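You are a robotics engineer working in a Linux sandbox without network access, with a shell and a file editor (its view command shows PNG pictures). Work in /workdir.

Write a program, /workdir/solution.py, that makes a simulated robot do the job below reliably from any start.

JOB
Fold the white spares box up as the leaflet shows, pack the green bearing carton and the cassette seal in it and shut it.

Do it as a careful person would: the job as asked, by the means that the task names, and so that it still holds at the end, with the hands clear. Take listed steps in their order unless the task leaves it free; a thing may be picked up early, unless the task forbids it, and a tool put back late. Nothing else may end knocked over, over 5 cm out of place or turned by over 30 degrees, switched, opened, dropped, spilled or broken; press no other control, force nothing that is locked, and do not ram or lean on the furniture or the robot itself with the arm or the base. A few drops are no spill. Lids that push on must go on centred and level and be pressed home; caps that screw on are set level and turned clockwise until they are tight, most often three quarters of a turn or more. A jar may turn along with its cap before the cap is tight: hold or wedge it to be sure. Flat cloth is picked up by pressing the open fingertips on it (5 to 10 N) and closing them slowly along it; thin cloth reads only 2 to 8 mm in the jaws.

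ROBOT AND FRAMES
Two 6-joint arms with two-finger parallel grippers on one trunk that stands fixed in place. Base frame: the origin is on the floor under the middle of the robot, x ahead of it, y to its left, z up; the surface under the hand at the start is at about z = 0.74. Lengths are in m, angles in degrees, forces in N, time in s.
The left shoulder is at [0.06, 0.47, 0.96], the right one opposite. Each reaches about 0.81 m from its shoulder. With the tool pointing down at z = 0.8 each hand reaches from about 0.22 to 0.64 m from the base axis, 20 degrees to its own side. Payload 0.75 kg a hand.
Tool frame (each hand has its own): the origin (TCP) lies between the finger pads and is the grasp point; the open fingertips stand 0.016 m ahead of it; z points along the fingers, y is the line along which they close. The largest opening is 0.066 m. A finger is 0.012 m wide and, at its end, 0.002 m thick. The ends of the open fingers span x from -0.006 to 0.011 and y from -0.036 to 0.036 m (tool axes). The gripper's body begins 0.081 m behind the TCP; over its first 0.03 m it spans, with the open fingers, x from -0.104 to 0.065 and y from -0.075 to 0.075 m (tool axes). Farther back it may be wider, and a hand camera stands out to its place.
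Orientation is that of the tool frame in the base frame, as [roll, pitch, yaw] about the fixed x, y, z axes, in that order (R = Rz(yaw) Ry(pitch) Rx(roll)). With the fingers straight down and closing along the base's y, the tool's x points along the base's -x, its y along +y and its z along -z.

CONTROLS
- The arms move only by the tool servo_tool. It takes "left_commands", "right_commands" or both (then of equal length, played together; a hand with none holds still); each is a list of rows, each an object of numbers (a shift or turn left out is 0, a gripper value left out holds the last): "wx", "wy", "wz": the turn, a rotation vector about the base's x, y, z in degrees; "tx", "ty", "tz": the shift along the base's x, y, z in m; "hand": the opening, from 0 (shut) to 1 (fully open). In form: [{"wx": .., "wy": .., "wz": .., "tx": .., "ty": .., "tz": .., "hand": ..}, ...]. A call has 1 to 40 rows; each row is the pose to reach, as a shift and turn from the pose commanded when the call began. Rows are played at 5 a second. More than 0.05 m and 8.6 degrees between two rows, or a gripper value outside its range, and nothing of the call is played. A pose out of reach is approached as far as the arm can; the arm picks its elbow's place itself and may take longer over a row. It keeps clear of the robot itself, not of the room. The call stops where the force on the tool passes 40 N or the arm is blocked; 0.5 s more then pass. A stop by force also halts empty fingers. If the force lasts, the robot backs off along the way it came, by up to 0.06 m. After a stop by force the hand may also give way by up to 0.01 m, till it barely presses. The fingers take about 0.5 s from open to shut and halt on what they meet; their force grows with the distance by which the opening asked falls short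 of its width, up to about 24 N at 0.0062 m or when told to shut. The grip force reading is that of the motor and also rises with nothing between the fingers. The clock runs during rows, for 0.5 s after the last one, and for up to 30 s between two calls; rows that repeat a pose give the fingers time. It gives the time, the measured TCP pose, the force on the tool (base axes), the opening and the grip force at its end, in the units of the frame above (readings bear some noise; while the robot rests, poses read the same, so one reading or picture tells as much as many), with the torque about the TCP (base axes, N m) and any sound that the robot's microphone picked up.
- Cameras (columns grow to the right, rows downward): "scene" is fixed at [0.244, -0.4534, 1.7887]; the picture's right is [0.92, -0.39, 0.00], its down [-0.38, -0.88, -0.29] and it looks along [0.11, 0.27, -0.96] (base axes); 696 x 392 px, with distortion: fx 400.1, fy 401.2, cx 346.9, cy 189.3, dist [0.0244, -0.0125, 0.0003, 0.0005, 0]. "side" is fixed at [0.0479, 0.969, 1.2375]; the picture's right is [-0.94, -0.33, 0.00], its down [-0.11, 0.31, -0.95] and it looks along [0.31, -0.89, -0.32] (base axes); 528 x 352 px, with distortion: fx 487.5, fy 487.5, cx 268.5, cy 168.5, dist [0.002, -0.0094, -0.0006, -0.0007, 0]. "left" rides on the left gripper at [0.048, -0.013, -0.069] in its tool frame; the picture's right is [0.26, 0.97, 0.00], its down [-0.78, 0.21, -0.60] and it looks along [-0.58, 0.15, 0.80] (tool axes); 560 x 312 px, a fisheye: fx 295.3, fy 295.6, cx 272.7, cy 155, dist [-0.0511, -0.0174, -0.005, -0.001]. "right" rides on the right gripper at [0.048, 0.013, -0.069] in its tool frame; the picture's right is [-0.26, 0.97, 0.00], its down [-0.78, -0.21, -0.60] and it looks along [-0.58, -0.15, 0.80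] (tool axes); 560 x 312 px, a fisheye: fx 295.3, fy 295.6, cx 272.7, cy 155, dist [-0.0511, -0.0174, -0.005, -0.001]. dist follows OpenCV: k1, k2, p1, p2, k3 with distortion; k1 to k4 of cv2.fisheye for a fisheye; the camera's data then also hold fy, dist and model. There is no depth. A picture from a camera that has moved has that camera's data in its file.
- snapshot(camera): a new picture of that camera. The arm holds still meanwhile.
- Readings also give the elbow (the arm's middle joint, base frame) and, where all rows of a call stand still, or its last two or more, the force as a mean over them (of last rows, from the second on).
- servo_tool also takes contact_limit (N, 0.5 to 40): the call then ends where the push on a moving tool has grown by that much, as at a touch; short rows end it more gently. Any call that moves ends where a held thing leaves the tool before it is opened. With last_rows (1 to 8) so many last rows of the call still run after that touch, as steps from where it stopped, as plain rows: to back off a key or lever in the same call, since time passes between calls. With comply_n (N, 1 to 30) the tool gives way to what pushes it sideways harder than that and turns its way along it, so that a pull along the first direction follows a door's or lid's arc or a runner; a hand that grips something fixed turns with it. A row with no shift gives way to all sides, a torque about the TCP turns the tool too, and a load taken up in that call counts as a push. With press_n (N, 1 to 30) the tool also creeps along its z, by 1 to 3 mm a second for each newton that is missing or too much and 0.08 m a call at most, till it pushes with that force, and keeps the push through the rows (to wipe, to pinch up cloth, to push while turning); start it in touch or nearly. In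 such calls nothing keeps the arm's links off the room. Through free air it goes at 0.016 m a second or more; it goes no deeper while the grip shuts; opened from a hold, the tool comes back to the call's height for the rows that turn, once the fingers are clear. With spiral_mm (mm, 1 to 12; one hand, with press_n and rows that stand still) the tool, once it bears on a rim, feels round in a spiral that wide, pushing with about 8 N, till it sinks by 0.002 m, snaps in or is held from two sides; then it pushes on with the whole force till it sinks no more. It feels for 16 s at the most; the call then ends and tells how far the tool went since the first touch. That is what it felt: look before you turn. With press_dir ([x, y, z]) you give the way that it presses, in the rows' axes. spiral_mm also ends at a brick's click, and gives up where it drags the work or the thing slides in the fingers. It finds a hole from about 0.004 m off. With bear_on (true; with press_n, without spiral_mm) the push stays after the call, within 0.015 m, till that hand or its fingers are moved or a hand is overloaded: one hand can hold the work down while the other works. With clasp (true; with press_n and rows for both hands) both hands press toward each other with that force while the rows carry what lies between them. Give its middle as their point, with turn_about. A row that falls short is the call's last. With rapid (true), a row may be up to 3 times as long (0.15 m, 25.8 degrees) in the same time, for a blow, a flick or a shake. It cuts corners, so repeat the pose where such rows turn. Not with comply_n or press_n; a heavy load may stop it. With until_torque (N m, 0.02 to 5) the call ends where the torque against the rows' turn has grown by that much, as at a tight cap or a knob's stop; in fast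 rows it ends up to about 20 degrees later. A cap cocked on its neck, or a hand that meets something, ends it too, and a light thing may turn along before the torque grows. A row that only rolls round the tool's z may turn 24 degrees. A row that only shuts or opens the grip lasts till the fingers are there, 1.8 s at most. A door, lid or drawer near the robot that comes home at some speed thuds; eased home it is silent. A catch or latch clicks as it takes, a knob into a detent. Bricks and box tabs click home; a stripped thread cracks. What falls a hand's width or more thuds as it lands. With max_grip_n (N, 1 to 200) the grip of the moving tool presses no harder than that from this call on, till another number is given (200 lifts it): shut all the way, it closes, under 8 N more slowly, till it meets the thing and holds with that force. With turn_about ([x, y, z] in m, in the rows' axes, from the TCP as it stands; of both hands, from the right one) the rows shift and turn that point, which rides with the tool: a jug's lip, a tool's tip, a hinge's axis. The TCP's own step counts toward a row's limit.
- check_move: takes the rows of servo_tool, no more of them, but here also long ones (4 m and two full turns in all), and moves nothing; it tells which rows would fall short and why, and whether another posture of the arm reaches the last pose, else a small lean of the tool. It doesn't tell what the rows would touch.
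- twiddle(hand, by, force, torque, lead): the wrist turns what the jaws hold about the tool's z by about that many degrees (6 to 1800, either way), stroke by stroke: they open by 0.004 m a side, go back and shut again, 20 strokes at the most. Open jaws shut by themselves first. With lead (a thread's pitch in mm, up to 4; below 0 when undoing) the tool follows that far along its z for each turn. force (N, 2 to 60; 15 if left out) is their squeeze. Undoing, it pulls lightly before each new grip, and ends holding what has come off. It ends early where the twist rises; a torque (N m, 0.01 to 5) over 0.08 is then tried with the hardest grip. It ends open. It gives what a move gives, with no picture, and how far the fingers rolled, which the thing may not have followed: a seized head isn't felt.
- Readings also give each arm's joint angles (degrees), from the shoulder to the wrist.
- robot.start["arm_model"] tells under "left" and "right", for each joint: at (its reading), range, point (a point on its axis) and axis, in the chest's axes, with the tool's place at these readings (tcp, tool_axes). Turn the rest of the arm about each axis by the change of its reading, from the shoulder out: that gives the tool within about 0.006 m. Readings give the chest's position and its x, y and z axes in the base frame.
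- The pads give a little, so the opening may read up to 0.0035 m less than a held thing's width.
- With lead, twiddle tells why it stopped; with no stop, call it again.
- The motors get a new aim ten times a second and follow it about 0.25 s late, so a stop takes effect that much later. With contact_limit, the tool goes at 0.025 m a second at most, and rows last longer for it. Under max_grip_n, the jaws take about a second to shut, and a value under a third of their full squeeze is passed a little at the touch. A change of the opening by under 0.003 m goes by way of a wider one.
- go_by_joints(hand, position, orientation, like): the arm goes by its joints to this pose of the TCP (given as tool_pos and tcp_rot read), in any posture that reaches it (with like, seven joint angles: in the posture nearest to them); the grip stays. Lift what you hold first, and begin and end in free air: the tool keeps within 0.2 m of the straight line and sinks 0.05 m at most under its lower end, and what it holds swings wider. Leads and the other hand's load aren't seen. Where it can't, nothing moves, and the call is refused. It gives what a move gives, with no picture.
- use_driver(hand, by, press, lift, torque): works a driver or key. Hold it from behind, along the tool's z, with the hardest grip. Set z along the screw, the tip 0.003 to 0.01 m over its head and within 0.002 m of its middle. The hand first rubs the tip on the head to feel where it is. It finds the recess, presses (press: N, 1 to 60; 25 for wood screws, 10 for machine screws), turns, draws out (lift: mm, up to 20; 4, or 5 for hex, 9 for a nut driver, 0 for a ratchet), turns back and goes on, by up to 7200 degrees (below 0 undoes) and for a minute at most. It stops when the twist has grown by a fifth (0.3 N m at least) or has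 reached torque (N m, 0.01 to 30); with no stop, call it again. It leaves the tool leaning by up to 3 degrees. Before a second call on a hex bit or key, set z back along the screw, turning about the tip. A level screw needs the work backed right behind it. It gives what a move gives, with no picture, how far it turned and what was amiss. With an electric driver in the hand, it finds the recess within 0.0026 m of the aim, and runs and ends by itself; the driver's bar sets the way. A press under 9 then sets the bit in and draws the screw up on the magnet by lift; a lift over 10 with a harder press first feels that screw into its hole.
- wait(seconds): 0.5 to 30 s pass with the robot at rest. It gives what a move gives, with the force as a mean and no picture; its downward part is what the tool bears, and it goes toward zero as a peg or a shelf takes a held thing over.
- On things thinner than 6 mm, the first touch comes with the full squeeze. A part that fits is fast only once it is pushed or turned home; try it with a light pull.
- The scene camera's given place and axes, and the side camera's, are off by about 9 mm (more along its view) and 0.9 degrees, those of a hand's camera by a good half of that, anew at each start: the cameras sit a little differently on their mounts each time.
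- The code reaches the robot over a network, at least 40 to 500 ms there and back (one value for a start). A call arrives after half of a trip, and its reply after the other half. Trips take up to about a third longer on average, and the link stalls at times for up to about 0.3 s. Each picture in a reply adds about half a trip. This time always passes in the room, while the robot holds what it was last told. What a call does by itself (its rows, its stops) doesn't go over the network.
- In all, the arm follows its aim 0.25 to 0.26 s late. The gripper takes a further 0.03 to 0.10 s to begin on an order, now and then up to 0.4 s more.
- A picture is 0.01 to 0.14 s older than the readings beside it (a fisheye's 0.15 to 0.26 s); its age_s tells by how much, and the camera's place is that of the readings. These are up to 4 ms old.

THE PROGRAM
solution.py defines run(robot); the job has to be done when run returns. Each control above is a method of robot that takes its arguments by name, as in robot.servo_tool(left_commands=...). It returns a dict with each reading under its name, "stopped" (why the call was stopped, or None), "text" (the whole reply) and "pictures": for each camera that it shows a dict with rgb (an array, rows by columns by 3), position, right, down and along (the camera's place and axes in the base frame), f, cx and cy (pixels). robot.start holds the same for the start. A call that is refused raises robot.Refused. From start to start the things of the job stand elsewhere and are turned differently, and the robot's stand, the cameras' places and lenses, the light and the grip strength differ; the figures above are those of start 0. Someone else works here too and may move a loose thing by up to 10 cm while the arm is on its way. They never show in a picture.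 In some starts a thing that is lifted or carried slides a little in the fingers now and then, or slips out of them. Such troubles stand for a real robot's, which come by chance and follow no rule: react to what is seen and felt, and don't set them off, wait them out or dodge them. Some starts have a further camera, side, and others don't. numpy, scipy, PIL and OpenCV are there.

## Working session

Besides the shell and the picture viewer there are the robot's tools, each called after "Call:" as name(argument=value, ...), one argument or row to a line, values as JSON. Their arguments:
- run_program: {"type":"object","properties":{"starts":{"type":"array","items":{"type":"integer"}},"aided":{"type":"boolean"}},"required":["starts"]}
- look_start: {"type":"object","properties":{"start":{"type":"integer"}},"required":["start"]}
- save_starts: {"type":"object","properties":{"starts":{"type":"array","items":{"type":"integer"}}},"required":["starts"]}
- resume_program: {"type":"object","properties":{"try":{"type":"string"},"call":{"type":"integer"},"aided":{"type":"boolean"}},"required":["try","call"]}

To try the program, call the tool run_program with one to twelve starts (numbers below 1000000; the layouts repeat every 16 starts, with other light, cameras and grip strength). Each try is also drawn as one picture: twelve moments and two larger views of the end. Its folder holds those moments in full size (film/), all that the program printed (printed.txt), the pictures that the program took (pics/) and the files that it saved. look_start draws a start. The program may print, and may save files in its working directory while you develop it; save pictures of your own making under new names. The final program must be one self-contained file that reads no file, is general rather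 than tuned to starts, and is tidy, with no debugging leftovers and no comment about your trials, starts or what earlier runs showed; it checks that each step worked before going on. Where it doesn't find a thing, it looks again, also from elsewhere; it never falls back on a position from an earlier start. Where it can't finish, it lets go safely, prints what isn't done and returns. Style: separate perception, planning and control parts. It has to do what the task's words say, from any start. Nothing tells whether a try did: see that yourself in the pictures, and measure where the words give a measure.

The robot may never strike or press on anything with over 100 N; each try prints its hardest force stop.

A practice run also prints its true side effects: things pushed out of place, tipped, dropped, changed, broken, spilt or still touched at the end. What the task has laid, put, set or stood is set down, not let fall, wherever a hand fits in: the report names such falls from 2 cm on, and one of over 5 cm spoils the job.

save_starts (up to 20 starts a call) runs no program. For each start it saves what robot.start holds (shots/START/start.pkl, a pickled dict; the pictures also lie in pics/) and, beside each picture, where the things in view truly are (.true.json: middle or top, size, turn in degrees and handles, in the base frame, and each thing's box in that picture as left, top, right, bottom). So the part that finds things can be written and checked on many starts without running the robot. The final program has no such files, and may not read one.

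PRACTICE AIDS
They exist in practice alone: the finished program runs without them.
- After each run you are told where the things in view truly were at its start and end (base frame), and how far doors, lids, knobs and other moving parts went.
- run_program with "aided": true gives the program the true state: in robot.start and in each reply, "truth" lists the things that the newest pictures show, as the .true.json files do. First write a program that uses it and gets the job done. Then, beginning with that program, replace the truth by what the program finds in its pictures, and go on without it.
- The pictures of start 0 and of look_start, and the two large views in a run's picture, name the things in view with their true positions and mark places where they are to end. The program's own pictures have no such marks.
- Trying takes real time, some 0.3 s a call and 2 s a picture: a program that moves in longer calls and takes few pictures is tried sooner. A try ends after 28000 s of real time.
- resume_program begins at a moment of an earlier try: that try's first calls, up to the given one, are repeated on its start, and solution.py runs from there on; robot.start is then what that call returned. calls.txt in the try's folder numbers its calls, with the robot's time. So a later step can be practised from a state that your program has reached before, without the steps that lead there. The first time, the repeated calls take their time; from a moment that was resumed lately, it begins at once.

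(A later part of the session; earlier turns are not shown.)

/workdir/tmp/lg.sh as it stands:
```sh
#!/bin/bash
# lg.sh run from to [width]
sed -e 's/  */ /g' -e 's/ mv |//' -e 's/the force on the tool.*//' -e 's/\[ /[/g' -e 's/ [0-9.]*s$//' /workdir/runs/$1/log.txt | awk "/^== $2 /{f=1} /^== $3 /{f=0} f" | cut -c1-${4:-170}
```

```bash
cd /workdir; cut -c1-220 runs/063_start62/log.txt; ls runs/063_start62/pics | tail
```

```text
from /workdir/runs/062_start62/ck_1.pkl
== 1 crease the far side: call 118 t=317.60
 121  est s0.95/174 r0.35/26 box [ 424.4 -245.7  -19.3] err [-1.6 -1.7 -0.3] far=0~0.2T16 0.1s
 124    mv | r [114  96   4] e[0.8 0.8 0.4] F[10  8 24] w0 far=4 near=26 [426 -245 749 -19 4]
 129  est s0.89/124 l0.63/159 box [ 425.7 -250.3  -18.9] err [ 2.7 -2.3  0.1] 0.2s
 130    above | l [-127   80   44] e[ 0.9  1.1 -0.6] F[-3  9  3] w66  [423 -248 748 -19 4]
 135    outside | l [-128   78   27] e[ 0.5 -1.   2.8] F[0 3 8] w65  [423 -248 748 -19 4]
time_s: 352.4
left_tool_pos: [0.3226, -0.122, 0.7739]
left_tcp_rot: [140.8, 24.2, 71.5]
left_force: [-0.4, 3.1, 8.0]
left_torque: [-0.26, 0.04, -0.04]
left_width: 0.0652
left_grasp_force: 0.0
left_joint angles: [71.7, 53.2, 0.0, 73.0, -58.1, 21.8, 20.9]
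left_elbow: [0.147, 0.208, 1.0922]
right_tool_pos: [0.5651, -0.1944, 0.7613]
right_tcp_rot: [172.2, 8.6, -151.1]
right_force: [6.5, 5.6, 17.8]
right_torque: [0.11, 0.03, -0.04]
right_width: 0.0
right_grasp_force: 22.3
right_joint angles: [25.8, 53.8, 0.0, 62.3, 9.9, 56.1, -8.7]
right_elbow: [0.3099, -0.3489, 1.089]
left joints allow a turn about the tool's z of: [30.0, -150.0]
chest position: [-0.0004, 0.0001, 0.9599]
chest axes: [[1.0, 0.0, 0.0003], [0.0, 1.0, -0.0001], [-0.0003, 0.0001, 1.0]]
lower finger [-153.2001   69.0393    7.7469]
 139    in 0.17 | l [-128   76   28] e[-3.4 -2.5  3.2] F[-7 15 16] w66  [423 -248 748 -19 4]
     q [-71.7  64.6  61.1  56.8  22.2 -17.8] aim [-71.3  65.   61.1  57.4  21.6 -19. ]
 140    in 0.33 | l [-127   74   27] e[-6.1 -4.5  3.1] F[-7 15 15] w66  [423 -248 748 -19 4]
     q [-71.7  65.   60.3  56.   22.3 -16.6] aim [-70.9  65.4  60.2  56.3  21.6 -17.6]
 141    in 0.50 | l [-125   71   27] e[-8.3 -7.1  3. ] F[-7 14 16] w66  [423 -248 748 -19 4]
     q [-71.7  65.5  59.2  54.5  22.5 -14.7] aim [-70.6  65.8  59.3  55.1  21.7 -16.2]
 142    in 0.67 | l [-123   70   27] e[-10.4  -8.7   2.9] F[-9 16 18] w66  [423 -248 748 -19 4]
     q [-71.6  65.9  58.3  53.3  22.5 -13.4] aim [-70.3  66.3  58.4  54.   21.7 -14.7]
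 143    in 0.83 | l [-121   68   27] e[-12.4 -10.5   2.9] F[-8 14 14] w66  [423 -248 748 -19 4]
     q [-71.5  66.4  57.3  52.   22.7 -12. ] aim [-69.9  66.7  57.4  52.8  21.8 -13.2]
 144    in 1.00 | l [-118   66   27] e[-13.4 -12.3   2.7] F[-9 17 18] w66  [423 -248 748 -19 4]
     q [-71.3  66.9  56.3  51.   22.6 -10.6] aim [-69.6  67.2  56.5  51.6  21.9 -11.8]
GIVEUP seen
END call 147 t None {'front': 0, 'rim': 0, 'inner': 0, 'back': 0, 'lid': 0, 'flap': 0, 'far': 0, 'ffe': 0, 'fbe': 0, 'fw': 0, 'near': 23, 'nfe': 0, 'nbe': 0, 'nw': 0}
168_scene.json
168_scene.png
169_side.json
169_side.png
176_left.json
176_left.png
177_scene.json
177_scene.png
178_side.json
178_side.png
```

```bash
cd /workdir/tmp; ./lg.sh 062_start63 12 99 220; sed -n 315,530p ../dev/e_plan.py
```

```text
== 12 fold in the far wing: call 373 t=988.70
 376 est s0.85/226 r0.92/88 box [387.1 -131.3 4.7] err [3.1 2.7 0.7]
 379 r [96 -19 20] e[-1.9 1. -0.3] F[9 6 0] w2 back=37 lid=18 [382 -135 744 4 1]
 380 r [78 -28 20] e[-1.9 0.3 -0. ] F[11 8 0] w2 [367 -131 745 -4 2]
 381 r [97 -19 22] e[-0.9 0.7 1.8] F[7 5 -4] w30 [367 -131 741 -4 0]
 384 est s0.89/292 box [370.9 -128.6 -3. ] err [3.9 2.4 1. ]
 387 est s0.90/221 l1.00/30 box [370.8 -128.8 -2.9] err [3.8 2.2 1.1]
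 390 l [-31 35 5] e[0.1 -0.2 1.7] F[2 -2 16] w0 [367 -131 741 -4 0]
 394 est s0.90/235 r0.83/137 box [368.7 -126.4 -2.8] err [2.7 2.6 1.2]
 398 r [94 -153 199] e[1.7 0.1 -0. ] F[-8 -5 -3] w36 fw=91 [366 -126 741 -3 0]
 403 est s0.89/286 box [367.5 -121.7 -1.7] err [3.5 2.3 1.3] back=35~2.4(0.87)T36 lid=18~2.6(0.85)T17 flap=3~2.1(0.75)T0 fw=92~1.0(0.87)T91
== 13 fold in the near wing: call 404 t=1078.10
 407 est s0.85/202 r0.41/88 box [367.8 -121.8 -1.9] err [3.8 2.2 1.1]
 412 r [98 -20 19] e[0.2 0.4 -1.4] F[10 8 0] w2 [364 -125 744 -2 2]
 413 r [94 10 19] e[2.2 -3.2 -1.4] F[-10 -9 4] w2 [360 -131 744 18 2]
 414 r [98 -21 18] e[0.5 -1.3 -1.6] F[-4 -4 2] w30 back=35 [361 -131 741 19 0]
 417 est s0.80/323 box [364. -129.1 19.9] err [3. 1.9 0.9]
 420 est s0.84/234 l0.87/47 box [363.9 -128.9 19.9] err [2.9 2.1 0.9]
 423 l [-13 26 6] e[-0.1 -0. 1.8] F[6 -12 17] w0 [361 -131 741 19 0]
 427 est s0.86/239 r0.99/96 box [363.3 -127.1 19.8] err [3.3 1.9 0.8]
 431 r [-93 -193 186] e[-0.8 0.3 0.3] F[8 2 1] w36 back=38 nw=88 [361 -126 741 19 0]
 436 est s0.81/343 box [362.9 -122.4 19.8] err [2.9 2.6 0.8] back=31~2.5(0.73)T38 lid=26~2.6(0.71)T17 flap=-18~3.0(0.85)T-1 nw=89~0.8(0.50)T88
 438 est s0.83/343 r0.85/74 box [362.9 -122.3 19.7] err [2.9 2.7 0.7] back=34~1.6(0.78)T38 lid=24~1.8(0.76)T17 flap=-16~2.7(0.78)T-1 nw=89~0.6(0.66)T88
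== 14 fold in the flap: call 439 t=1188.20
 pin left room 5 tilt 22 to -108 br 35 tip [-13. 26. 5.] other:5(b26) joints:7(b0) (0.4s)
 442 est s0.82/260 l0.82/49 box [362.8 -122.2 19.8] err [2.8 2.8 0.8] lid=23~1.8T17
 448 l [-13 25 7] e[-0.2 -0.7 2.1] F[4 -10 18] w0 [361 -126 741 19 0]
 452 est s0.83/266 r0.84/148 box [363.4 -121.8 19.7] err [2.4 2.2 0.7] flap=-13~1.8T-1
 456 r [-27 -167 239] e[2.7 -0.9 -0.8] F[6 7 1] w36 back=51 flap=54 [361 -121 741 19 0]
 461 est s0.85/368 box [362.4 -115.7 19.6] err [2.4 2.3 0.6] back=38~2.4(0.79)T39 lid=13~2.7(0.78)T17 flap=69~1.2(0.95)T54
== 15 pack the bearing carton: call 462 t=1258.50
 464 bearing carton by left: True q0.66 [0.612 0.3036 -2. ] true ([0.61, 0.301, 0.754], 177.0)
 packing left room 4 tilt 35 to -22 br -22 tip [381. 309. 9.] [21. -25. 8.] joints:4(b0) inner:12(b25) (0.2s)
 467 est s0.85/368 l0.00/0 box [362.3 -115.7 19.5] err [2.3 2.3 0.5] lid=12~2.7T17 flap=69~0.9T54
 467 bearing carton by left: True q0.66 [0.6082 0.3039 -1. ] true ([0.61, 0.301, 0.754], 177.0)
 packing left room 4 tilt 35 to -21 br -21 tip [377. 311. 9.] [21. -25. 8.] joints:4(b0) inner:12(b25) (0.3s)
 469 l [379 308 9] e[2.2 -3.7 0.1] F[-2 2 3] w56 back=39 [360 -118 741 19 0]
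 470 l [375 311 37] e[-1.8 -0.1 -2.4] F[8 -4 -8] w56 [360 -118 741 19 0]
 471 l [22 -26 71] e[0. -0.8 -3.2] F[-8 13 0] w56 [360 -118 741 19 0]
 473 est s0.81/294 l0.59/58 box [362.4 -115.8 19.5] err [2.4 2.2 0.5] lid=11~2.5T17
 474 l [20 -26 8] e[-1.3 -1.1 -0.9] F[0 0 6] w66 [360 -119 741 19 0]
 476 bearing carton by left: False q0.35 [0.3911 -0.1325 34.5297] true ([0.385, -0.133, 0.753], 123.0)
 479 est s0.86/368 box [362.5 -115.9 19.5] err [2.5 3.1 0.5] lid=11~2.8T17 flap=70~1.0T54
== 16 pack the cassette seal: call 480 t=1300.60
 482 cassette seal by left: True q0.87 [0.6033 0.2103 0. ] true ([0.601, 0.205, 0.752], -6.0)
 485 est s0.86/368 l0.00/0 box [362.5 -115.9 19.4] err [2.5 3.1 0.4] lid=10~2.8T17 flap=70~0.9T54
 485 cassette seal by left: True q0.76 [0.6021 0.2094 0. ] true ([0.601, 0.205, 0.752], -6.0)
 487 l [338 223 6] e[0.4 -0.4 -2. ] F[-2 1 4] w50 [360 -119 741 19 0]
 488 l [340 221 40] e[2.3 -1.8 2.4] F[4 -2 -4] w50 [360 -119 741 19 0]
 489 l [-20 43 73] e[-1.8 0.5 -0.1] F[-6 12 1] w50 [360 -119 741 19 0]
 491 est s0.86/281 l0.88/48 box [362.5 -116. 19.5] err [2.5 3. 0.5] lid=10~2.7T17
 492 l [-17 47 6] e[1.3 4.1 -0.9] F[-2 4 9] w66 [359 -119 741 19 0]
 494 cassette seal by left: True q0.99 [0.3266 -0.0752 0. ] true ([0.322, -0.076, 0.751], -51.0)
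 496 est s0.86/366 box [361. -116.3 19.7] err [2. 2.7 0.7] lid=10~2.9T17 flap=70~1.0T54
== 17 shut the lid: call 497 t=1339.60
 front_stop left room 1 tilt 24 to -90 br 0 tip [-0. 132. 30.] flap:1(b4) joints:13(b0) (0.0s)
 500 est s0.84/334 l0.76/50 box [361. -116.7 19.7] err [2. 2.3 0.7] flap=70~0.9T54
 502 l [0 130 33] e[-0.2 -2.3 2.6] F[-5 7 3] w60 [360 -121 741 19 0]
 506 est s0.81/269 r0.40/30 box [362.4 -120.3 19.7] err [2.4 1.7 0.7] lid=10~2.7T17
 508 r [1 -94 58] e[1.4 -5.7 0.7] F[6 -2 -2] w52 back=90 fbe=90 lid=49 nbe=90 [360 -123 741 19 0]
 515 est s0.83/127 l0.66/73 box [359.2 -112.9 19.6] err [3.2 2.1 0.6] lid=53~0.8(0.88)T52 flap=70~1.1T33 fbe=85~1.1T90 nbe=84~1.1T90
 522 l [-1 49 173] e[-0.7 0.3 0.4] F[9 -12 2] w55 | r [-1 -90 56] e[-1.4 5.8 -0.7] F[2 0 2] w52 flap=44 lid=54 [356 -115 741 19 0]
 523 l [0 63 142] e[-0.4 -0.3 2.5] F[8 -13 0] w54 | r [-1 -90 56] e[-1.8 5.8 -0.9] F[1 -1 2] w52 back=89 flap=48 lid=65 [356 -115 741 19 0]
 524 l [0 68 115] e[0.2 -1.8 2.8] F[3 -6 -3] w50 | r [-2 -89 56] e[-2.2 7. -1.2] F[0 -2 0] w52 back=87 flap=51 lid=75 [356 -116 741 19 0]
 525 l [1 70 106] e[0.8 -2.4 3.8] F[7 -10 0] w49 | r [-2 -89 56] e[-2.2 7. -1.3] F[0 -1 -1] w52 lid=78 [356 -116 741 19 0]
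 526 l [-2 64 95] e[-1.5 -5.1 4.2] F[7 -9 -3] w41 | r [-3 -81 57] e[-3.5 14.8 -0.3] F[-1 -1 -1] w52 back=90 flap=44 lid=81 [353 -111 741 19 0]
 527 l [-2 65 86] e[-1.6 -6.4 6.8] F[4 -5 -1] w41 | r [-3 -81 57] e[-3.6 14.8 -0.3] F[0 -1 0] w52 lid=85 [353 -111 741 19 0]
 528 l [-1 68 75] e[-1.4 -6.6 8.5] F[1 -1 8] w43 | r [-3 -81 57] e[-3.7 15.2 -0.1] F[-3 -1 1] w52 flap=15 lid=88 [353 -110 741 19 0]
 529 l [0 80 70] e[-0. -0.6 1.3] F[-6 10 1] w47 | r [-2 -87 56] e[-3. 9.1 -1. ] F[-2 0 0] w52 flap=34 [352 -109 741 19 0]
 530 l [0 86 64] e[0.2 -1.1 3.4] F[6 -10 -1] w59 | r [-2 -87 56] e[-3. 9.1 -1. ] F[-2 0 0] w52 flap=36 [352 -109 741 19 0]
 531 l [2 80 64] e[1.6 -7. 20.7] F[-2 3 23] w59 | r [-2 -87 56] e[-2.8 9. -1. ] F[-1 0 1] w52 flap=44 lid=86 [355 -113 741 19 0]
setback: the lid does not come down
 532 l [2 77 70] e[0.8 -3.2 6.2] F[2 -2 -5] w66 back=88 [355 -113 741 19 0]
 534 r [-2 -83 57] e[-0.1 5.3 1.4] F[-6 -2 1] w66 back=84 lid=68 [355 -113 741 19 0]
 539 est s0.88/223 box [357.7 -109.4 19.2] err [2.7 2.6 0.2] back=37~4.1(0.85)T50 lid=66~4.5(0.92)T52 flap=88~10.0(0.92)T43
 539 bearing carton by scene: True q0.78 [0.3858 -0.1262 33. ] true ([0.381, -0.127, 0.753], 123.0)
 539 cassette seal by scene: True q0.85 [0.3215 -0.0664 0. ] true ([0.319, -0.069, 0.751], -52.0)
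 541 est s0.89/221 r0.42/132 box [357.6 -109.2 19.2] err [2.6 2.8 0.2] back=45~2.0(0.82)T50 lid=57~2.3(0.84)T52 flap=88~10.0(0.68)T43
 544 est s0.78/269 r0.80/88 box [357.5 -109.3 19.1] err [2.5 2.7 0.1] back=94~0.5(0.66)T50 lid=75~2.3(0.66)T52 flap=82~1.0(0.91)T43
The box is folded, packed and shut.
END call 545 t 1462.0 {'front': 90, 'rim': 86, 'inner': 93, 'back': 94, 'lid': 75, 'flap': 82, 'far': 89, 'ffe': 90, 'fbe': 84, 'fw': 67, 'near': 89, 'nfe': 90, 'nbe': 83, 'nw': 91}
    def ear_fold(self, ear, most, others=()):
        """The jaws clamp an ear from above and turn it about its crease, while they keep its side wall upright."""
        side, rest, options = PANELS[ear].parent, self.tracker.angle(ear), []
        s, e = 1 if side == "far" else -1, 1 if "front" in ear else -1
        stages = [{}] + [{side: 88, ear: angle} for angle in (*np.linspace(rest + 4, most, 12), *(most - np.array([20, 40, 58])))]
        states = [self.tracker.frames(**stage)[ear] for stage in stages]
        for flip, lean in product((1, -1), (0, -8, 8, -16, 16)):
            axes = in_plane(90 + 90 * s - s * e * lean, flip)
            ways = [Way(face @ [s * 0.122, e * (0.145 + lean / 8000), 0] + t, face @ axes, 0.0) for face, t in states]
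            astride = ways[0].by(width=0.03)
            options.append((abs(lean + 8 * (e < 0)) / 4, [astride, *ways], in_free_air([astride, *ways[:13:3]])))
        astride, grip, *ways = self.choose("right", options, others)
        ways[11].pause = 4
        return [astride.by(0.04 * EZ), astride, grip.by(width=0.01, pause=0.3), grip.by(pause=0.5), *ways]

    def front_raise(self, others=()):
        """The left hand's lower finger goes under the front's lifted edge and swings the front wall up."""
        hinge, angles, options = self.hinge("front"), np.array([4, 15, 30, 45, 60, 75, 85, 95]), []
        for along, toward, tilt, yaw in product((-20, -80), (-90, -75, -60, -45), (40, 44), (90, -90)):
            R = self.lean(toward + yaw, tilt, toward)
            ways = [Way(swung(self.at(along, 190, 0), hinge, angle) + across(R, EZ) * width / 2, R, width)
                    for angle, width in zip(angles, np.linspace(FULL_OPEN, 0.025, len(angles)))]
            ways.insert(0, ways[0].by(0.028 * self.axes()[:, 1]))
            options.append(((toward + 90) / 10 + (tilt - 40) / 4 + (along + 80) / 30, ways, in_free_air(ways[:2] + ways[-1:])))
        ways = self.choose("left", options, others)
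        return [ways[0].by(0.02 * EZ), *ways]

    def roll_course(self, lever=39):
        """The left hand's course as it rolls the inner wall: y and z (mm) of the middle between the fingertips, lean,
        opening (mm), and the push in and down.

        A stage gives the angles of front wall, rim and inner wall, the outer finger's gap, and the push.
        """
        front, rim, inner = map(self.tracker.angle, ("front", "rim", "inner"))
        bent = np.linspace((87, rim + 6, inner + 10), (90, 30, 90), max(int((135 - rim - inner) / 16), 2))[:-1]
        course, stages = [], [(front - 8, rim, inner, None, 0, 0), (front + 3, rim + 2, inner + 2, None, 1, 0),
                              (max(72, front + 4), rim + 5, inner + 5, None, 1.5, 2),
                              *[(*angles, None, max(4 * np.sin(sum(angles) * RAD), 0.5), 5) for angles in bent]]
        if rim + inner > 85:  # Pressing on a wall that is rolled this far would drag it over the ears.
            stages = [(85, rim, inner + 2, 4, 1, 1)]
            for angle, push in ((front - 14, 0), (front + 3, 1), (72, 3), (87, 4)):
                y, z = 103 + 42 * np.cos(angle * RAD), 42 * np.sin(angle * RAD)
                course.append((y - 30, z + 13, 24, 66, push, 0))
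            course += [(80, 55, 24, 64, 2, 0), (83, 52, 25, 56, 2, 0)]
        for *angles, gap, inward, down in stages + [(90, 30, 90, 7, 0.5, 8), (90, 33, 102, 3, 1, 9), (90, 42, 110, -5, 3, 6),
                                                    (90, 60, 110, -8, 3, 5), (90, 80, 100, -10, 3, 5)]:
            face, t = panel_frames(dict(zip(("front", "rim", "inner"), angles)), t=EZ * CARD / 2)["inner"]
            if sum(angles) > 92:
                _, y, z = 1000 * (face @ [0, (158 + lever) / 1000, -CARD / 2] + t) + [0, 2 * max(np.sin(sum(angles) * RAD), 0), 0]
            else:
                _, y, z = 1000 * (face @ [0, 0.2055, -CARD / 2] + t) + [0, 2, lever - 47.5]
            tilt, width = min(28, 16 + angles[0] / 7), 60
            if gap is not None:
                span = 103 + max(gap, 0) - y
                tilt = np.clip(np.arctan2(z - 14, span) / RAD, 1, 28)
                width = span / np.cos(tilt * RAD)
            course.append((y + width / 2 * np.cos(tilt * RAD), z - width / 2 * np.sin(tilt * RAD), tilt,
                           max(width + min(gap or 0, 0), 0), inward, down))
        return course

    def roll(self):
        """One left finger rolls the inner wall over and down, the other backs the front wall, and they close."""
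        course, options = self.roll_course(), []
        for along, roll in product((-15, -30, -45), (0, 8, 16)):
            ways = [Way(self.at(along, y, z), self.lean(180, tilt, -90, roll), width / 1000, self.axes() @ [0, -inward, -down])
                    for y, z, tilt, width, inward, down in course]
            options.append((abs(along + 15) / 2 + roll / 4, ways, in_free_air(ways[::-3] + ways[:1])))
        ways = self.choose("left", options, [Way(self.at(85, 97, 56.5), self.lean(-90, 25, 90, 8), 0.0)])
        return [ways[0].by(-0.045 * ways[0].R[:, 2]), *ways]

    def ridge_press(self):
        """The ends of the right hand's shut fingers stand across the top of the double wall."""
        options = []
        for x, tilt, roll, yaw in product((60, 75, 85), (18, 25), (0, 8, 16), (90, -90)):
            way = Way(self.at(x, 97, 56.5), self.lean(yaw, tilt, 90, roll), 0.0)
            options.append(((x - 60) / 10 + (tilt - 18) / 4 + roll / 8, way, [(way, {})]))
        way = self.choose("right", options)
        return [way.by(0.025 * EZ), way, Way(push=-8 * EZ)]

    def lid_start(self):
        """A right fingertip presses against the flap's flat edge and takes the lid up by it."""
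        inward, options = self.axes()[:, 1], []
        for yaw, roll in product((0, 180), (0, -8, 8)):
            ways = []
            for back, lid, tilt, force, depth in ((0, 0, 12, 4, 0), (1, 1, 12, 4, 0), (3, 3, 16, 4, 0), (5, 8, 22, 3.5, 0),
                                                  (8, 15, 30, 3, 0.002), (11, 22, 34, 3, 0.006), (12, 33, 34, 2.5, 0.012)):
                face, t = self.tracker.frames(back=back, lid=lid, flap=lid / 8)["flap"]
                R = self.lean(yaw, tilt, 90, roll)
                edge = face @ [0, -0.387, -CARD / 2] + t
                ways.append(Way(edge + depth * R[:, 2] + FULL_OPEN / 2 * across(R, inward), R, FULL_OPEN, force * face[:, 1]))
            options.append((abs(roll) / 3, ways, in_free_air(ways[::3])))
        ways = self.choose("right", options)
        outside = ways[0].by(-0.009 * inward, push=None)
        return [outside.by(0.02 * EZ), outside, *ways]

    def back_raise(self):
        """The right jaws take the raised flap and swing lid and back wall up."""
        inward, options = self.axes()[:, 1], []
        rest = [self.tracker.angle(name) for name in ("back", "lid", "flap")]
        course = [(8, 15, 2), (17, 15, 4), (27, 15, 5), *[(back, 15, 0) for back in (40, 53, 66, 79, 91)]]
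        for yaw, roll, last in product((0, 180), (0, -8, 8), (34, 26)):
            ways = []
            for back, lid, flap in [rest, *[stage for stage in course if sum(stage) > sum(rest)], (91, last, 0)]:
                face, t = self.tracker.frames(back=back, lid=lid, flap=flap)["flap"]
                tilt = min(90 - back - lid - flap, 43)
                R, width = self.lean(yaw, tilt, 90, roll), 0.05 * (90 - back - lid - flap - tilt) / 30
                ways.append(Way(face @ [0, -0.387, 0] + t + 0.028 * R[:, 2] + width / 2 * across(R, inward), R, min(width, FULL_OPEN)))
            options.append((abs(roll) / 3 + (34 - last) / 4, ways, in_free_air(ways[::-3] + ways[:1])))
        ways = self.choose("right", options)
        below = ways[0].by(-0.008 * EZ, width=FULL_OPEN)
        return [below.by(-0.045 * (ways[0].R[:, 2] if sum(rest) > 35 else inward)), below, *ways,
                Way(push=3 * EZ, pause=5), Way(push=np.zeros(3)), *ways[:-6:-1]]

    def lead(self, crease, grips, courses):
        """The right jaws grip a panel of the standing lid and lead it along one of the courses.

        A grip: cost, place on the blank, bearing. A course lists stages: the angles of back wall, lid and the panel,
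        the pull along the lid, and a time to hold.
        """
        rest, options = [*(self.tracker.angle(name) for name in ("back", "lid", crease)), 0, 0], []
        for (cost, spot, bearing), flip, (extra, course) in product(grips, (1, -1), enumerate(courses)):
            axes, stages, ways = in_plane(bearing, flip), np.array([rest, *course], float), []
            for first, last in zip(stages, stages[1:]):
                for back, lid, angle, pull, _ in np.linspace(first, last, 5)[len(ways) > 0:]:
                    frames = self.tracker.frames(**{"back": back, "lid": lid, crease: angle})
                    face, t = frames[crease]
                    ways.append(Way(face @ [*spot, 0] / 1000 + t, face @ axes, 0.0, -pull * frames["lid"][0][:, 1]))
                ways[-1].pause = last[4]
            outside = ways[0].by(-0.055 * ways[0].R[:, 2], width=0.036)
            options.append((cost + extra, [outside, *ways], in_free_air([outside, *ways[::2]])))
        outside, grip, *ways = self.choose("right", options)
        return [outside, grip.by(width=0.036), grip.by(pause=0.5), *ways]

    def wing_fold(self, wing, most):
        s, rest = 1 if "far" in wing else -1, self.tracker.angle(wing)
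        grips = [(abs(lean - 28) / 2, (s * (122 - lean / 5), -311), 90 + s * lean) for lean in (20, 28)]
        return self.lead(wing, grips, [[(back, lid, max(rest, 30), 0, 0), (back, lid, most, 0.5, 10), (back, lid, 90, 0, 0)]
                                       for back, lid in ((48, 27), (57, 31), (66, 37), (40, 22))])

    def flap_fold(self):
        """Fold the flap in, set the back wall's crease anew, and the lid's too if it has gone flat."""
        grips = [(abs(x) / 30 + abs(lean) / 5, (x, -359), 90 + lean) for x in (0, -30, 30) for lean in (0, -15, 15)]
        more = [(45, 46, 50, -4, 5), (42, 24, 54, 0, 0)] if self.tracker.angle("lid") < 12 else []
        return self.lead("flap", grips, [[(45, 25, 30, 1, 0), (back, 18, 98, 4, 5), (50, 22, 56, 2, 0), (91, 17, back + 4, 4, 6),
                                          (52, 25, 54, 0, 0), *more] for back in (40, 36, 32, 28, 24)])

    def packing(self, item, spots):
        """The left hand takes an item from above, carries it low, and sets it down level on one of the spots."""
        frames, foot, options = self.tracker.frames(), np.array([*item.place[:2], item.FOOT]), []
        away = self.away("left", foot)
        crowding = [max(item.size / 2 + 0.008 - self.gaps(self.at(*spot, 5)[None]).min(), 0) for spot in spots]
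        bearings = away + (wrap(item.place[2] + np.arange(0, 360, 90) - away) if item.square else np.arange(-45, 46, 15))
        for tilt, bearing, (number, spot), swerve in product((8, 16, 23, 29, 35, 40), bearings[np.abs(bearings - away) < 91],
                                                             enumerate(spots), (0, 15, -15, 30, -30, 45)):
            ends = [(foot, bearing), (self.at(*spot, TOP), self.tracker["box"][5] - 90 + swerve)]
            ways = []
            for u in np.linspace(0, 1, 9):
                point, toward = (a + (b - a) * u for a, b in zip(*ends))
                R, beside = pointing(toward, tilt, toward), (np.abs(self.local(point)[:2]) - 100).max()
                lift = np.interp(beside, (65, 115), (0.066, 0.03))
                ways.append(standing_on(point + 0.003 * (EZ + R[:, 2] * [1, 1, 0]) + lift * EZ, R))
                if u in (0, 1):
                    ways.insert(len(ways) * int(u), ways[-1].by(-lift * EZ, width=FULL_OPEN))
            cost = tilt / 10 + abs(bearing - away) / 40 + number / 2 + abs(swerve) / 15 + 2000 * crowding[number]
            options.append((cost, ways, [(ways[i], frames) for i in (-1, 0, 5, -2, 1, 2, 3, 4, 6, 7, 8)]))
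        ways = self.choose("left", options)
        return [ways[0].by(0.045 * EZ), *ways]

    def straddle(self, first, second, yaw, roll):
        """The waypoint that puts the fingertips on two points of a plane across the lid's crease."""
        _, y, z = (second - first) @ self.axes() * np.sign((second - first) @ self.axes()[:, 1])
        return Way((first + second) / 2, self.lean(yaw, np.arctan2(z, y) / RAD, 90, roll), np.linalg.norm(second - first))

    def lid_swing(self, others=()):
        """The right hand swings the lid over and ends with one finger on it and the other behind the back wall."""
        back, lid, options = self.tracker.angle("back"), self.tracker.angle("lid"), []
        stages = [(back - 6, lid - 4, 0.066), *[(b, lid + (b - back) / 3, 0.066) for b in np.linspace(back, 90, 6)],
                  (90, max(54, lid), 0.06), (90, max(57, lid), 0.052)]
        for x, yaw, roll in product((0, -25, 25), (0, 180), (0, -10, 10)):
            ways = []
            for b, l, width in stages:
                tip = self.on_panel("lid", x, -190, back=b, lid=l) + 0.002 * EZ
                ways.append(self.straddle(tip - width * self.axes() @ unit([0, 1, 1.05]), tip, yaw, roll))
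                ways[-1].push = self.axes() @ [0, 1, -1] * np.interp(b, (min(back, 89), 90), (0, 1))
            options.append((abs(x) / 15 + abs(roll) / 4, ways, in_free_air(ways[::4])))
        ways = self.choose("right", options, others)
        return [ways[0].by(-0.02 * self.axes()[:, 1]), *ways]

    def front_stop(self, others):
        """A left finger stands before the front wall, so that the box cannot slide."""
        options, states = [], [self.tracker.frames(back=91, lid=lid) for lid in (50, 57)]
        for x, yaw, roll in product((0, -25, -50), (0, 180), (0, 12, 24)):
            way = self.straddle(self.at(x, 105, 42), self.at(x, 160, 18), yaw, roll)
            options.append((abs(x) / 15 + roll / 6, way, [(way, frames) for frames in states]))
        way = self.choose("left", options, others)
        return [way.by(self.axes() @ [0, 0.012, 0.02]), way]

    def tuck(self):
        """One left finger brings the lid down while the other bends the flap in behind the front wall."""
        rest, options = self.tracker.angle("flap"), []
        stages = [(60, rest - 4), (67, rest + 5), (70, 78), (73, 100), (77, 101), (81, 96)]
        for early, x, yaw, roll in product((5, 2, 0), (0, -20, -40), (0, 180), (0, 10, -10, 20, -20)):
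            ways = []
            for lid, flap in [(min(self.tracker.angle("lid") - early, 58), rest - 12), *stages]:
                upper, lower = (self.on_panel(name, x, y, back=90, lid=lid, flap=flap) for name, y in (("lid", -313), ("flap", -373)))
                upper[2] = max(upper[2] + 0.002, lower[2] + 0.015)
                ways.append(self.straddle(upper, lower, yaw, roll))
                ways[-1].push = self.axes() @ [0, -np.clip((flap - rest) / 14, 0, 3), -1]
            for lid, y, z in ((82, 103, 62), (84, 115, 52), (90, 115, 34)):
                ways.append(self.straddle(self.on_panel("lid", x, -313, back=90, lid=lid), self.at(x, y, z), yaw, roll))
                ways[-1].push = -2 * EZ
            ways.insert(0, ways[0].by(0.025 * EZ, width=FULL_OPEN, push=None))
            options.append((abs(x) / 15 + abs(roll) / 4 + (5 - early) / 2, ways, in_free_air(ways[::-2] + ways[:1])))
        return self.choose("left", options)
```

```bash
cd /workdir/tmp; grep -n "def \|^class " ../dev/c_percept.py; sed -n '/def expect/,/^class \|^def find_tray/p' ../dev/c_percept.py | head -20;  sed -n '/    def fit_box/,$p' ../dev/c_percept.py; for r in 060 062; do for d in ../runs/${r}_start*; do echo $d $(./lg.sh $(basename $d) 14 15 300 | grep " est " | tail -1 | sed 's/.*err \[[^]]*\]//'); done; done
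```

```text
11:def profiles(image, pixels, normal, offsets):
16:def peaks(score, offsets):
27:def strength(camera, pixels, normal, mark, reach):
36:        def at(step):
46:def share(edges, crease=None):
53:def top_view(camera, image, z, cell=0.004):
60:def find_table_edge(camera):
68:def find_tray(camera):
80:class Item:
85:    def __init__(self, name, size, height, square):
91:    def block(self):
94:    def likeness(self, camera):
104:    def cover(self, camera, place, corner, shape, grow=1.0):
106:        def filled(scale, levels):
114:    def find(self, camera, limits, within=np.inf):
130:            def match(place):
147:class Tracker:
150:    def __init__(self, arms):
162:    def reset(self):
168:    def __getitem__(self, name):
171:    def angle(self, crease):
174:    def spread(self, name):
177:    def forget(self, index, value, sigma):
182:    def expect(self, crease, angle, sigma):
185:    def lively(self):
189:    def loosen(self, shift, twist, bend=0.0):
195:    def box_frame(self):
199:    def frames(self, **changed):
204:    def kinship(self, hand, tcp, R):
209:    def tool_pose(self, hand, q):
214:    def tip_pose(self, hand, q):
218:    def joints_for(self, hand, tip, R):
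227:    def take_in(self, name, picture):
248:    def look_at(self, camera, hidden):
258:    def place(self, camera):
277:    def hidden(self, camera):
310:    def fit(self, measure, reaches):
324:    def fit_fingers(self, camera):
335:        def outline():
341:        def measure(reach):
366:    def features(self, camera, frames):
396:    def in_pixels(self, camera, length):
401:    def measure_box(self, camera, reach, chosen):
420:    def fit_box(self, cameras, reach, without=()):
424:        def measure(reach):
434:    def score(self, cameras, slack, **angles):
445:    def trial(self, cameras, reach, guess, without=()):
456:    def search_table(self, camera, turns):
477:    def find_blank(self, camera):
484:    def search_folds(self, cameras, doubts):
499:    def estimate(self, cameras, doubts):
502:        def best_of(results):
520:    def recheck(self, cameras, edges):
    def expect(self, crease, angle, sigma):
        self.forget(self.at[crease], angle, sigma)

    def lively(self):
        """The creases that are folded and not held fast."""
        return [name for name in CREASES if abs(self.angle(name)) > 8 and self.spread(name)[0] > FAST]

    def loosen(self, shift, twist, bend=0.0):
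        """The box may have slid, and its folded creases may have crept."""
        folded = [self.at[name][0] for name in self.lively()]
        self.P[PLACE, PLACE] += np.square([shift, shift, twist])
        self.P[folded, folded] += bend ** 2

    def box_frame(self):
        x = self["box"]
        return from_rotvec([x[3], x[4], 0]) @ rot_z(x[5]), x[:3]

    def frames(self, **changed):
        return panel_frames({**{name: self.angle(name) for name in CREASES}, **changed}, *self.box_frame())

    def fit_box(self, cameras, reach, without=()):
        """Fit the box to pictures; return the edge points that should show, and which of them do."""
        chosen = ~np.any([F_MOVED_BY[name] for name in without] + [F_PANEL < 0], 0)

        def measure(reach):
            return map(np.concatenate, zip(*[self.measure_box(camera, reach, chosen) for camera in cameras]))

        agree = self.fit(measure, [r for r in np.geomspace(0.04, 0.004, 9) if r <= reach] + [0.003, 0.003])
        for camera in cameras:
            self.place(camera)
        index, mark = (np.concatenate([camera.marks[i] for camera in cameras]) for i in (0, 2))
        self.agree = agree
        return index[mark != GROOVE], agree[mark != GROOVE]

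    def score(self, cameras, slack, **angles):
        """The evidence for a shape of the box: edges that show count for it, edges that are missing against it."""
        frames, total = self.frames(**angles), 0.0
        for camera in cameras:
            _, _, pixels, normal, mark = self.features(camera, frames)
            span = self.in_pixels(camera, slack)
            offsets, score = strength(camera, *(a[mark != GROOVE] for a in (pixels, normal, mark)), span)
            shown = (np.clip(score, 0, 1) * (1 - 0.4 * (offsets / (span + 0.5)) ** 2)).max(1)
            total += np.nansum(shown - 0.45)
        return total

    def trial(self, cameras, reach, guess, without=()):
        """Fit from a guess {index in the state: value}; return score, state and edges, and change nothing."""
        kept = self.x.copy(), self.P.copy()
        self.x[list(guess)] = list(guess.values())
        edges = self.fit_box(cameras, reach, without)
        result = (self.score(cameras, 0.002), self.x, self.P, edges)
        self.x, self.P = kept
        for camera in cameras:
            self.place(camera)
        return result

    def search_table(self, camera, turns):
        """The place on the table where the box's silhouette, turned by one of `turns`, fits the scene picture best."""
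        (light, xs, ys), warm = top_view(camera, camera.light, TABLE_Z), top_view(camera, camera.warm, TABLE_Z)[0]
        table = (xs > self.table_edge)[:, None] & (xs < 0.7)[:, None] & (ys > -0.7) & (ys < 0.3)
        card = (np.clip((light - np.nanpercentile(light[table], 35)) / 0.4, 0, 1) +
                np.clip((warm - np.nanpercentile(warm[table], 35)) / 0.04, 0, 1) * (xs > self.table_edge)[:, None])
        card, best = np.nan_to_num(card - 0.9).astype(np.float32), (-np.inf,)
        middle, frames, cell = self["box"][:3], self.frames(), xs[1] - xs[0]
        for twist in turns:
            shape = np.zeros((241, 241), np.uint8)
            for name, (R, t) in frames.items():
                corners = (PANELS[name].outline @ R.T + t - middle) @ rot_z(twist).T + middle - camera.place
                shadow = camera.place + corners * ((TABLE_Z - camera.place[2]) / corners[:, 2:]) - middle
                cv2.fillConvexPoly(shape, (shadow[:, 1::-1] / cell + 120).round().astype(np.int32), 1)
            inner, outer = (change(shape, np.ones((9, 9), np.uint8)) for change in (cv2.erode, cv2.dilate))
            pattern = 2.0 * shape - 0.8 * inner - outer
            score = cv2.filter2D(card, -1, pattern.astype(np.float32), borderType=cv2.BORDER_CONSTANT)[xs < 0.64]
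            i, j = np.unravel_index(score.argmax(), score.shape)
            best = max(best, (score[i, j], xs[i], ys[j], wrap(self["box"][5] + twist)))
        return np.array(best[1:])

    def find_blank(self, camera):
        """Find the table's edge and the flat blank in the scene picture; return the share of its edges that show."""
        self.table_edge = find_table_edge(camera)
        self.x[PLACE] = 0.43, -0.15, 0
        self.forget(PLACE, self.search_table(camera, np.arange(-180, 180, 3)), [0.1, 0.1, 20])
        return share(self.fit_box([camera], 0.02))

    def search_folds(self, cameras, doubts):
        """The likeliest few sets of angles for the creases in `doubts`."""
        random, names = np.random.default_rng(0), list(doubts)
        low, intended, high = np.array(list(doubts.values()), float).T
        kept = [[self.angle(name) for name in names], intended]
        for slack, count, part in ((0.009, 18, 0.0), (0.006, 10, 0.15), (0.004, 8, 0.06)):
            shape = (count * len(names), len(names))
            samples = np.array(kept)[random.integers(len(kept), size=shape[0])]
            fresh = samples + random.normal(0, part * (high - low), shape) if part else np.where(
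                random.random(shape) < 0.3 * (len(names) > 1), samples, random.uniform(low, high, shape))
            samples = np.r_[kept, np.clip(fresh, low, high)]
            scores = [self.score(cameras, slack, **dict(zip(names, sample))) for sample in samples]
            kept = samples[np.argsort(scores)[::-1][:4]]
        return [{self.at[name][0]: angle for name, angle in zip(names, sample)} for sample in kept[:3]]

    def estimate(self, cameras, doubts):
        """Find the box, and the creases in `doubts` {crease: (least, intended, most)}, in pictures, the scene's
        first; return the edges as `fit_box` does."""
        def best_of(results):
            return max(results, key=lambda result: result[0])

        for name, (least, _, most) in doubts.items():
            self.expect(name, self.angle(name), (most - least) / 10)
        placed = self.trial(cameras[:1], 0.017, {}, doubts)
        if share(placed[3]) < 0.65:
            guess = dict(zip(PLACE, self.search_table(cameras[0], np.arange(-48, 49, 3))))
            placed = best_of([placed, self.trial(cameras[:1], 0.013, guess, doubts)])
        self.x[PLACE] = placed[1][PLACE]
        best = self.trial(cameras, 0.013 if doubts else 0.008, {})
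        if doubts and min(share(best[3], name) for name in doubts) < 0.75:
            best = best_of([best] + [self.trial(cameras, 0.008, guess) for guess in self.search_folds(cameras, doubts)])
        self.x, self.P = best[1:3]
        for camera in cameras:
            self.place(camera)
        return self.recheck(cameras, best[3])

    def recheck(self, cameras, edges):
        """Where a folded crease fits badly, see whether another angle fits much better."""
        for name in self.lively():
            if share(edges, name) < 0.55:
                angles = self.angle(name) + np.arange(-21, 22, 3)
                scores = [self.score(cameras, 0.003, **{name: angle}) for angle in angles]
                if max(scores) > scores[7] + 10:
                    self.expect(name, angles[np.argmax(scores)], 3)
                    edges = self.fit_box(cameras, 0.006)
        return edges


../runs/060_start32 back=31~1.8(0.84)T34 lid=11~2.3(0.84)T6 flap=53~1.8(0.66)T56
../runs/060_start33 back=44~2.0(0.79)T38 lid=13~2.5(0.78)T19 flap=56~1.9(0.58)T54
../runs/060_start35 back=37~2.0(0.96)T39 lid=20~2.4(0.98)T17 flap=53~1.0(0.98)T54
../runs/060_start36 back=38~1.8(0.76)T38 lid=15~2.2(0.75)T16 flap=55~1.4(0.85)T55
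../runs/060_start37 back=36~1.9(0.96)T39 lid=17~2.3(0.96)T15 flap=51~1.0(0.98)T54 fw=95~1.0T90
../runs/060_start39 back=38~1.6(0.93)T39 lid=20~2.0(0.95)T19 flap=52~1.0(0.99)T54
../runs/060_start40 back=38~1.8(0.90)T40 lid=21~2.3(0.89)T19 flap=52~2.0(0.83)T54
../runs/060_start41 back=37~1.6(0.73)T37 lid=10~2.1(0.71)T11 flap=58~1.6(0.64)T56
../runs/060_start42 back=35~1.9(0.97)T38 lid=17~2.3(0.97)T14 flap=50~1.0(0.98)T55
../runs/060_start44 back=39~2.2(0.95)T39 lid=20~2.5(0.95)T19 flap=53~1.1(0.97)T53
../runs/060_start45
../runs/060_start46 back=35~1.8(0.96)T38 lid=19~2.2(0.97)T15 flap=52~1.0(0.98)T54
../runs/062_start48 back=37~2.3(0.94)T36 lid=19~2.6(0.95)T18 flap=44~1.1(0.94)T55 fw=94~1.1T88
../runs/062_start49 back=38~2.4(0.96)T39 lid=20~2.7(0.96)T19 flap=53~1.1(0.97)T54
../runs/062_start50 back=37~2.0(0.92)T37 lid=20~2.5(0.92)T18 flap=52~2.1(0.94)T55
../runs/062_start51 back=37~2.2(0.94)T39 lid=21~2.7(0.95)T19 flap=55~1.2(0.98)T55
../runs/062_start52 back=39~2.1(0.87)T39 lid=19~2.5(0.87)T19 flap=52~1.2(0.82)T54
../runs/062_start54 back=42~2.3(0.90)T35 lid=21~2.7(0.91)T29 flap=52~1.1(0.97)T54 nw=92~1.6T87
../runs/062_start55 back=39~2.4(0.95)T38 lid=20~2.7(0.96)T19 flap=51~1.2(0.97)T54
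../runs/062_start57 back=40~1.9(0.96)T38 lid=16~2.2(0.97)T18 flap=53~1.0(0.98)T54
../runs/062_start59 back=37~2.4(0.78)T37 lid=20~2.8(0.77)T19 flap=49~1.2(0.97)T54
../runs/062_start61 back=40~2.3(0.94)T39 lid=21~2.7(0.95)T18 flap=40~1.0(0.94)T55
../runs/062_start62
../runs/062_start63 back=38~2.4(0.79)T39 lid=13~2.7(0.78)T17 flap=69~1.2(0.95)T54
```

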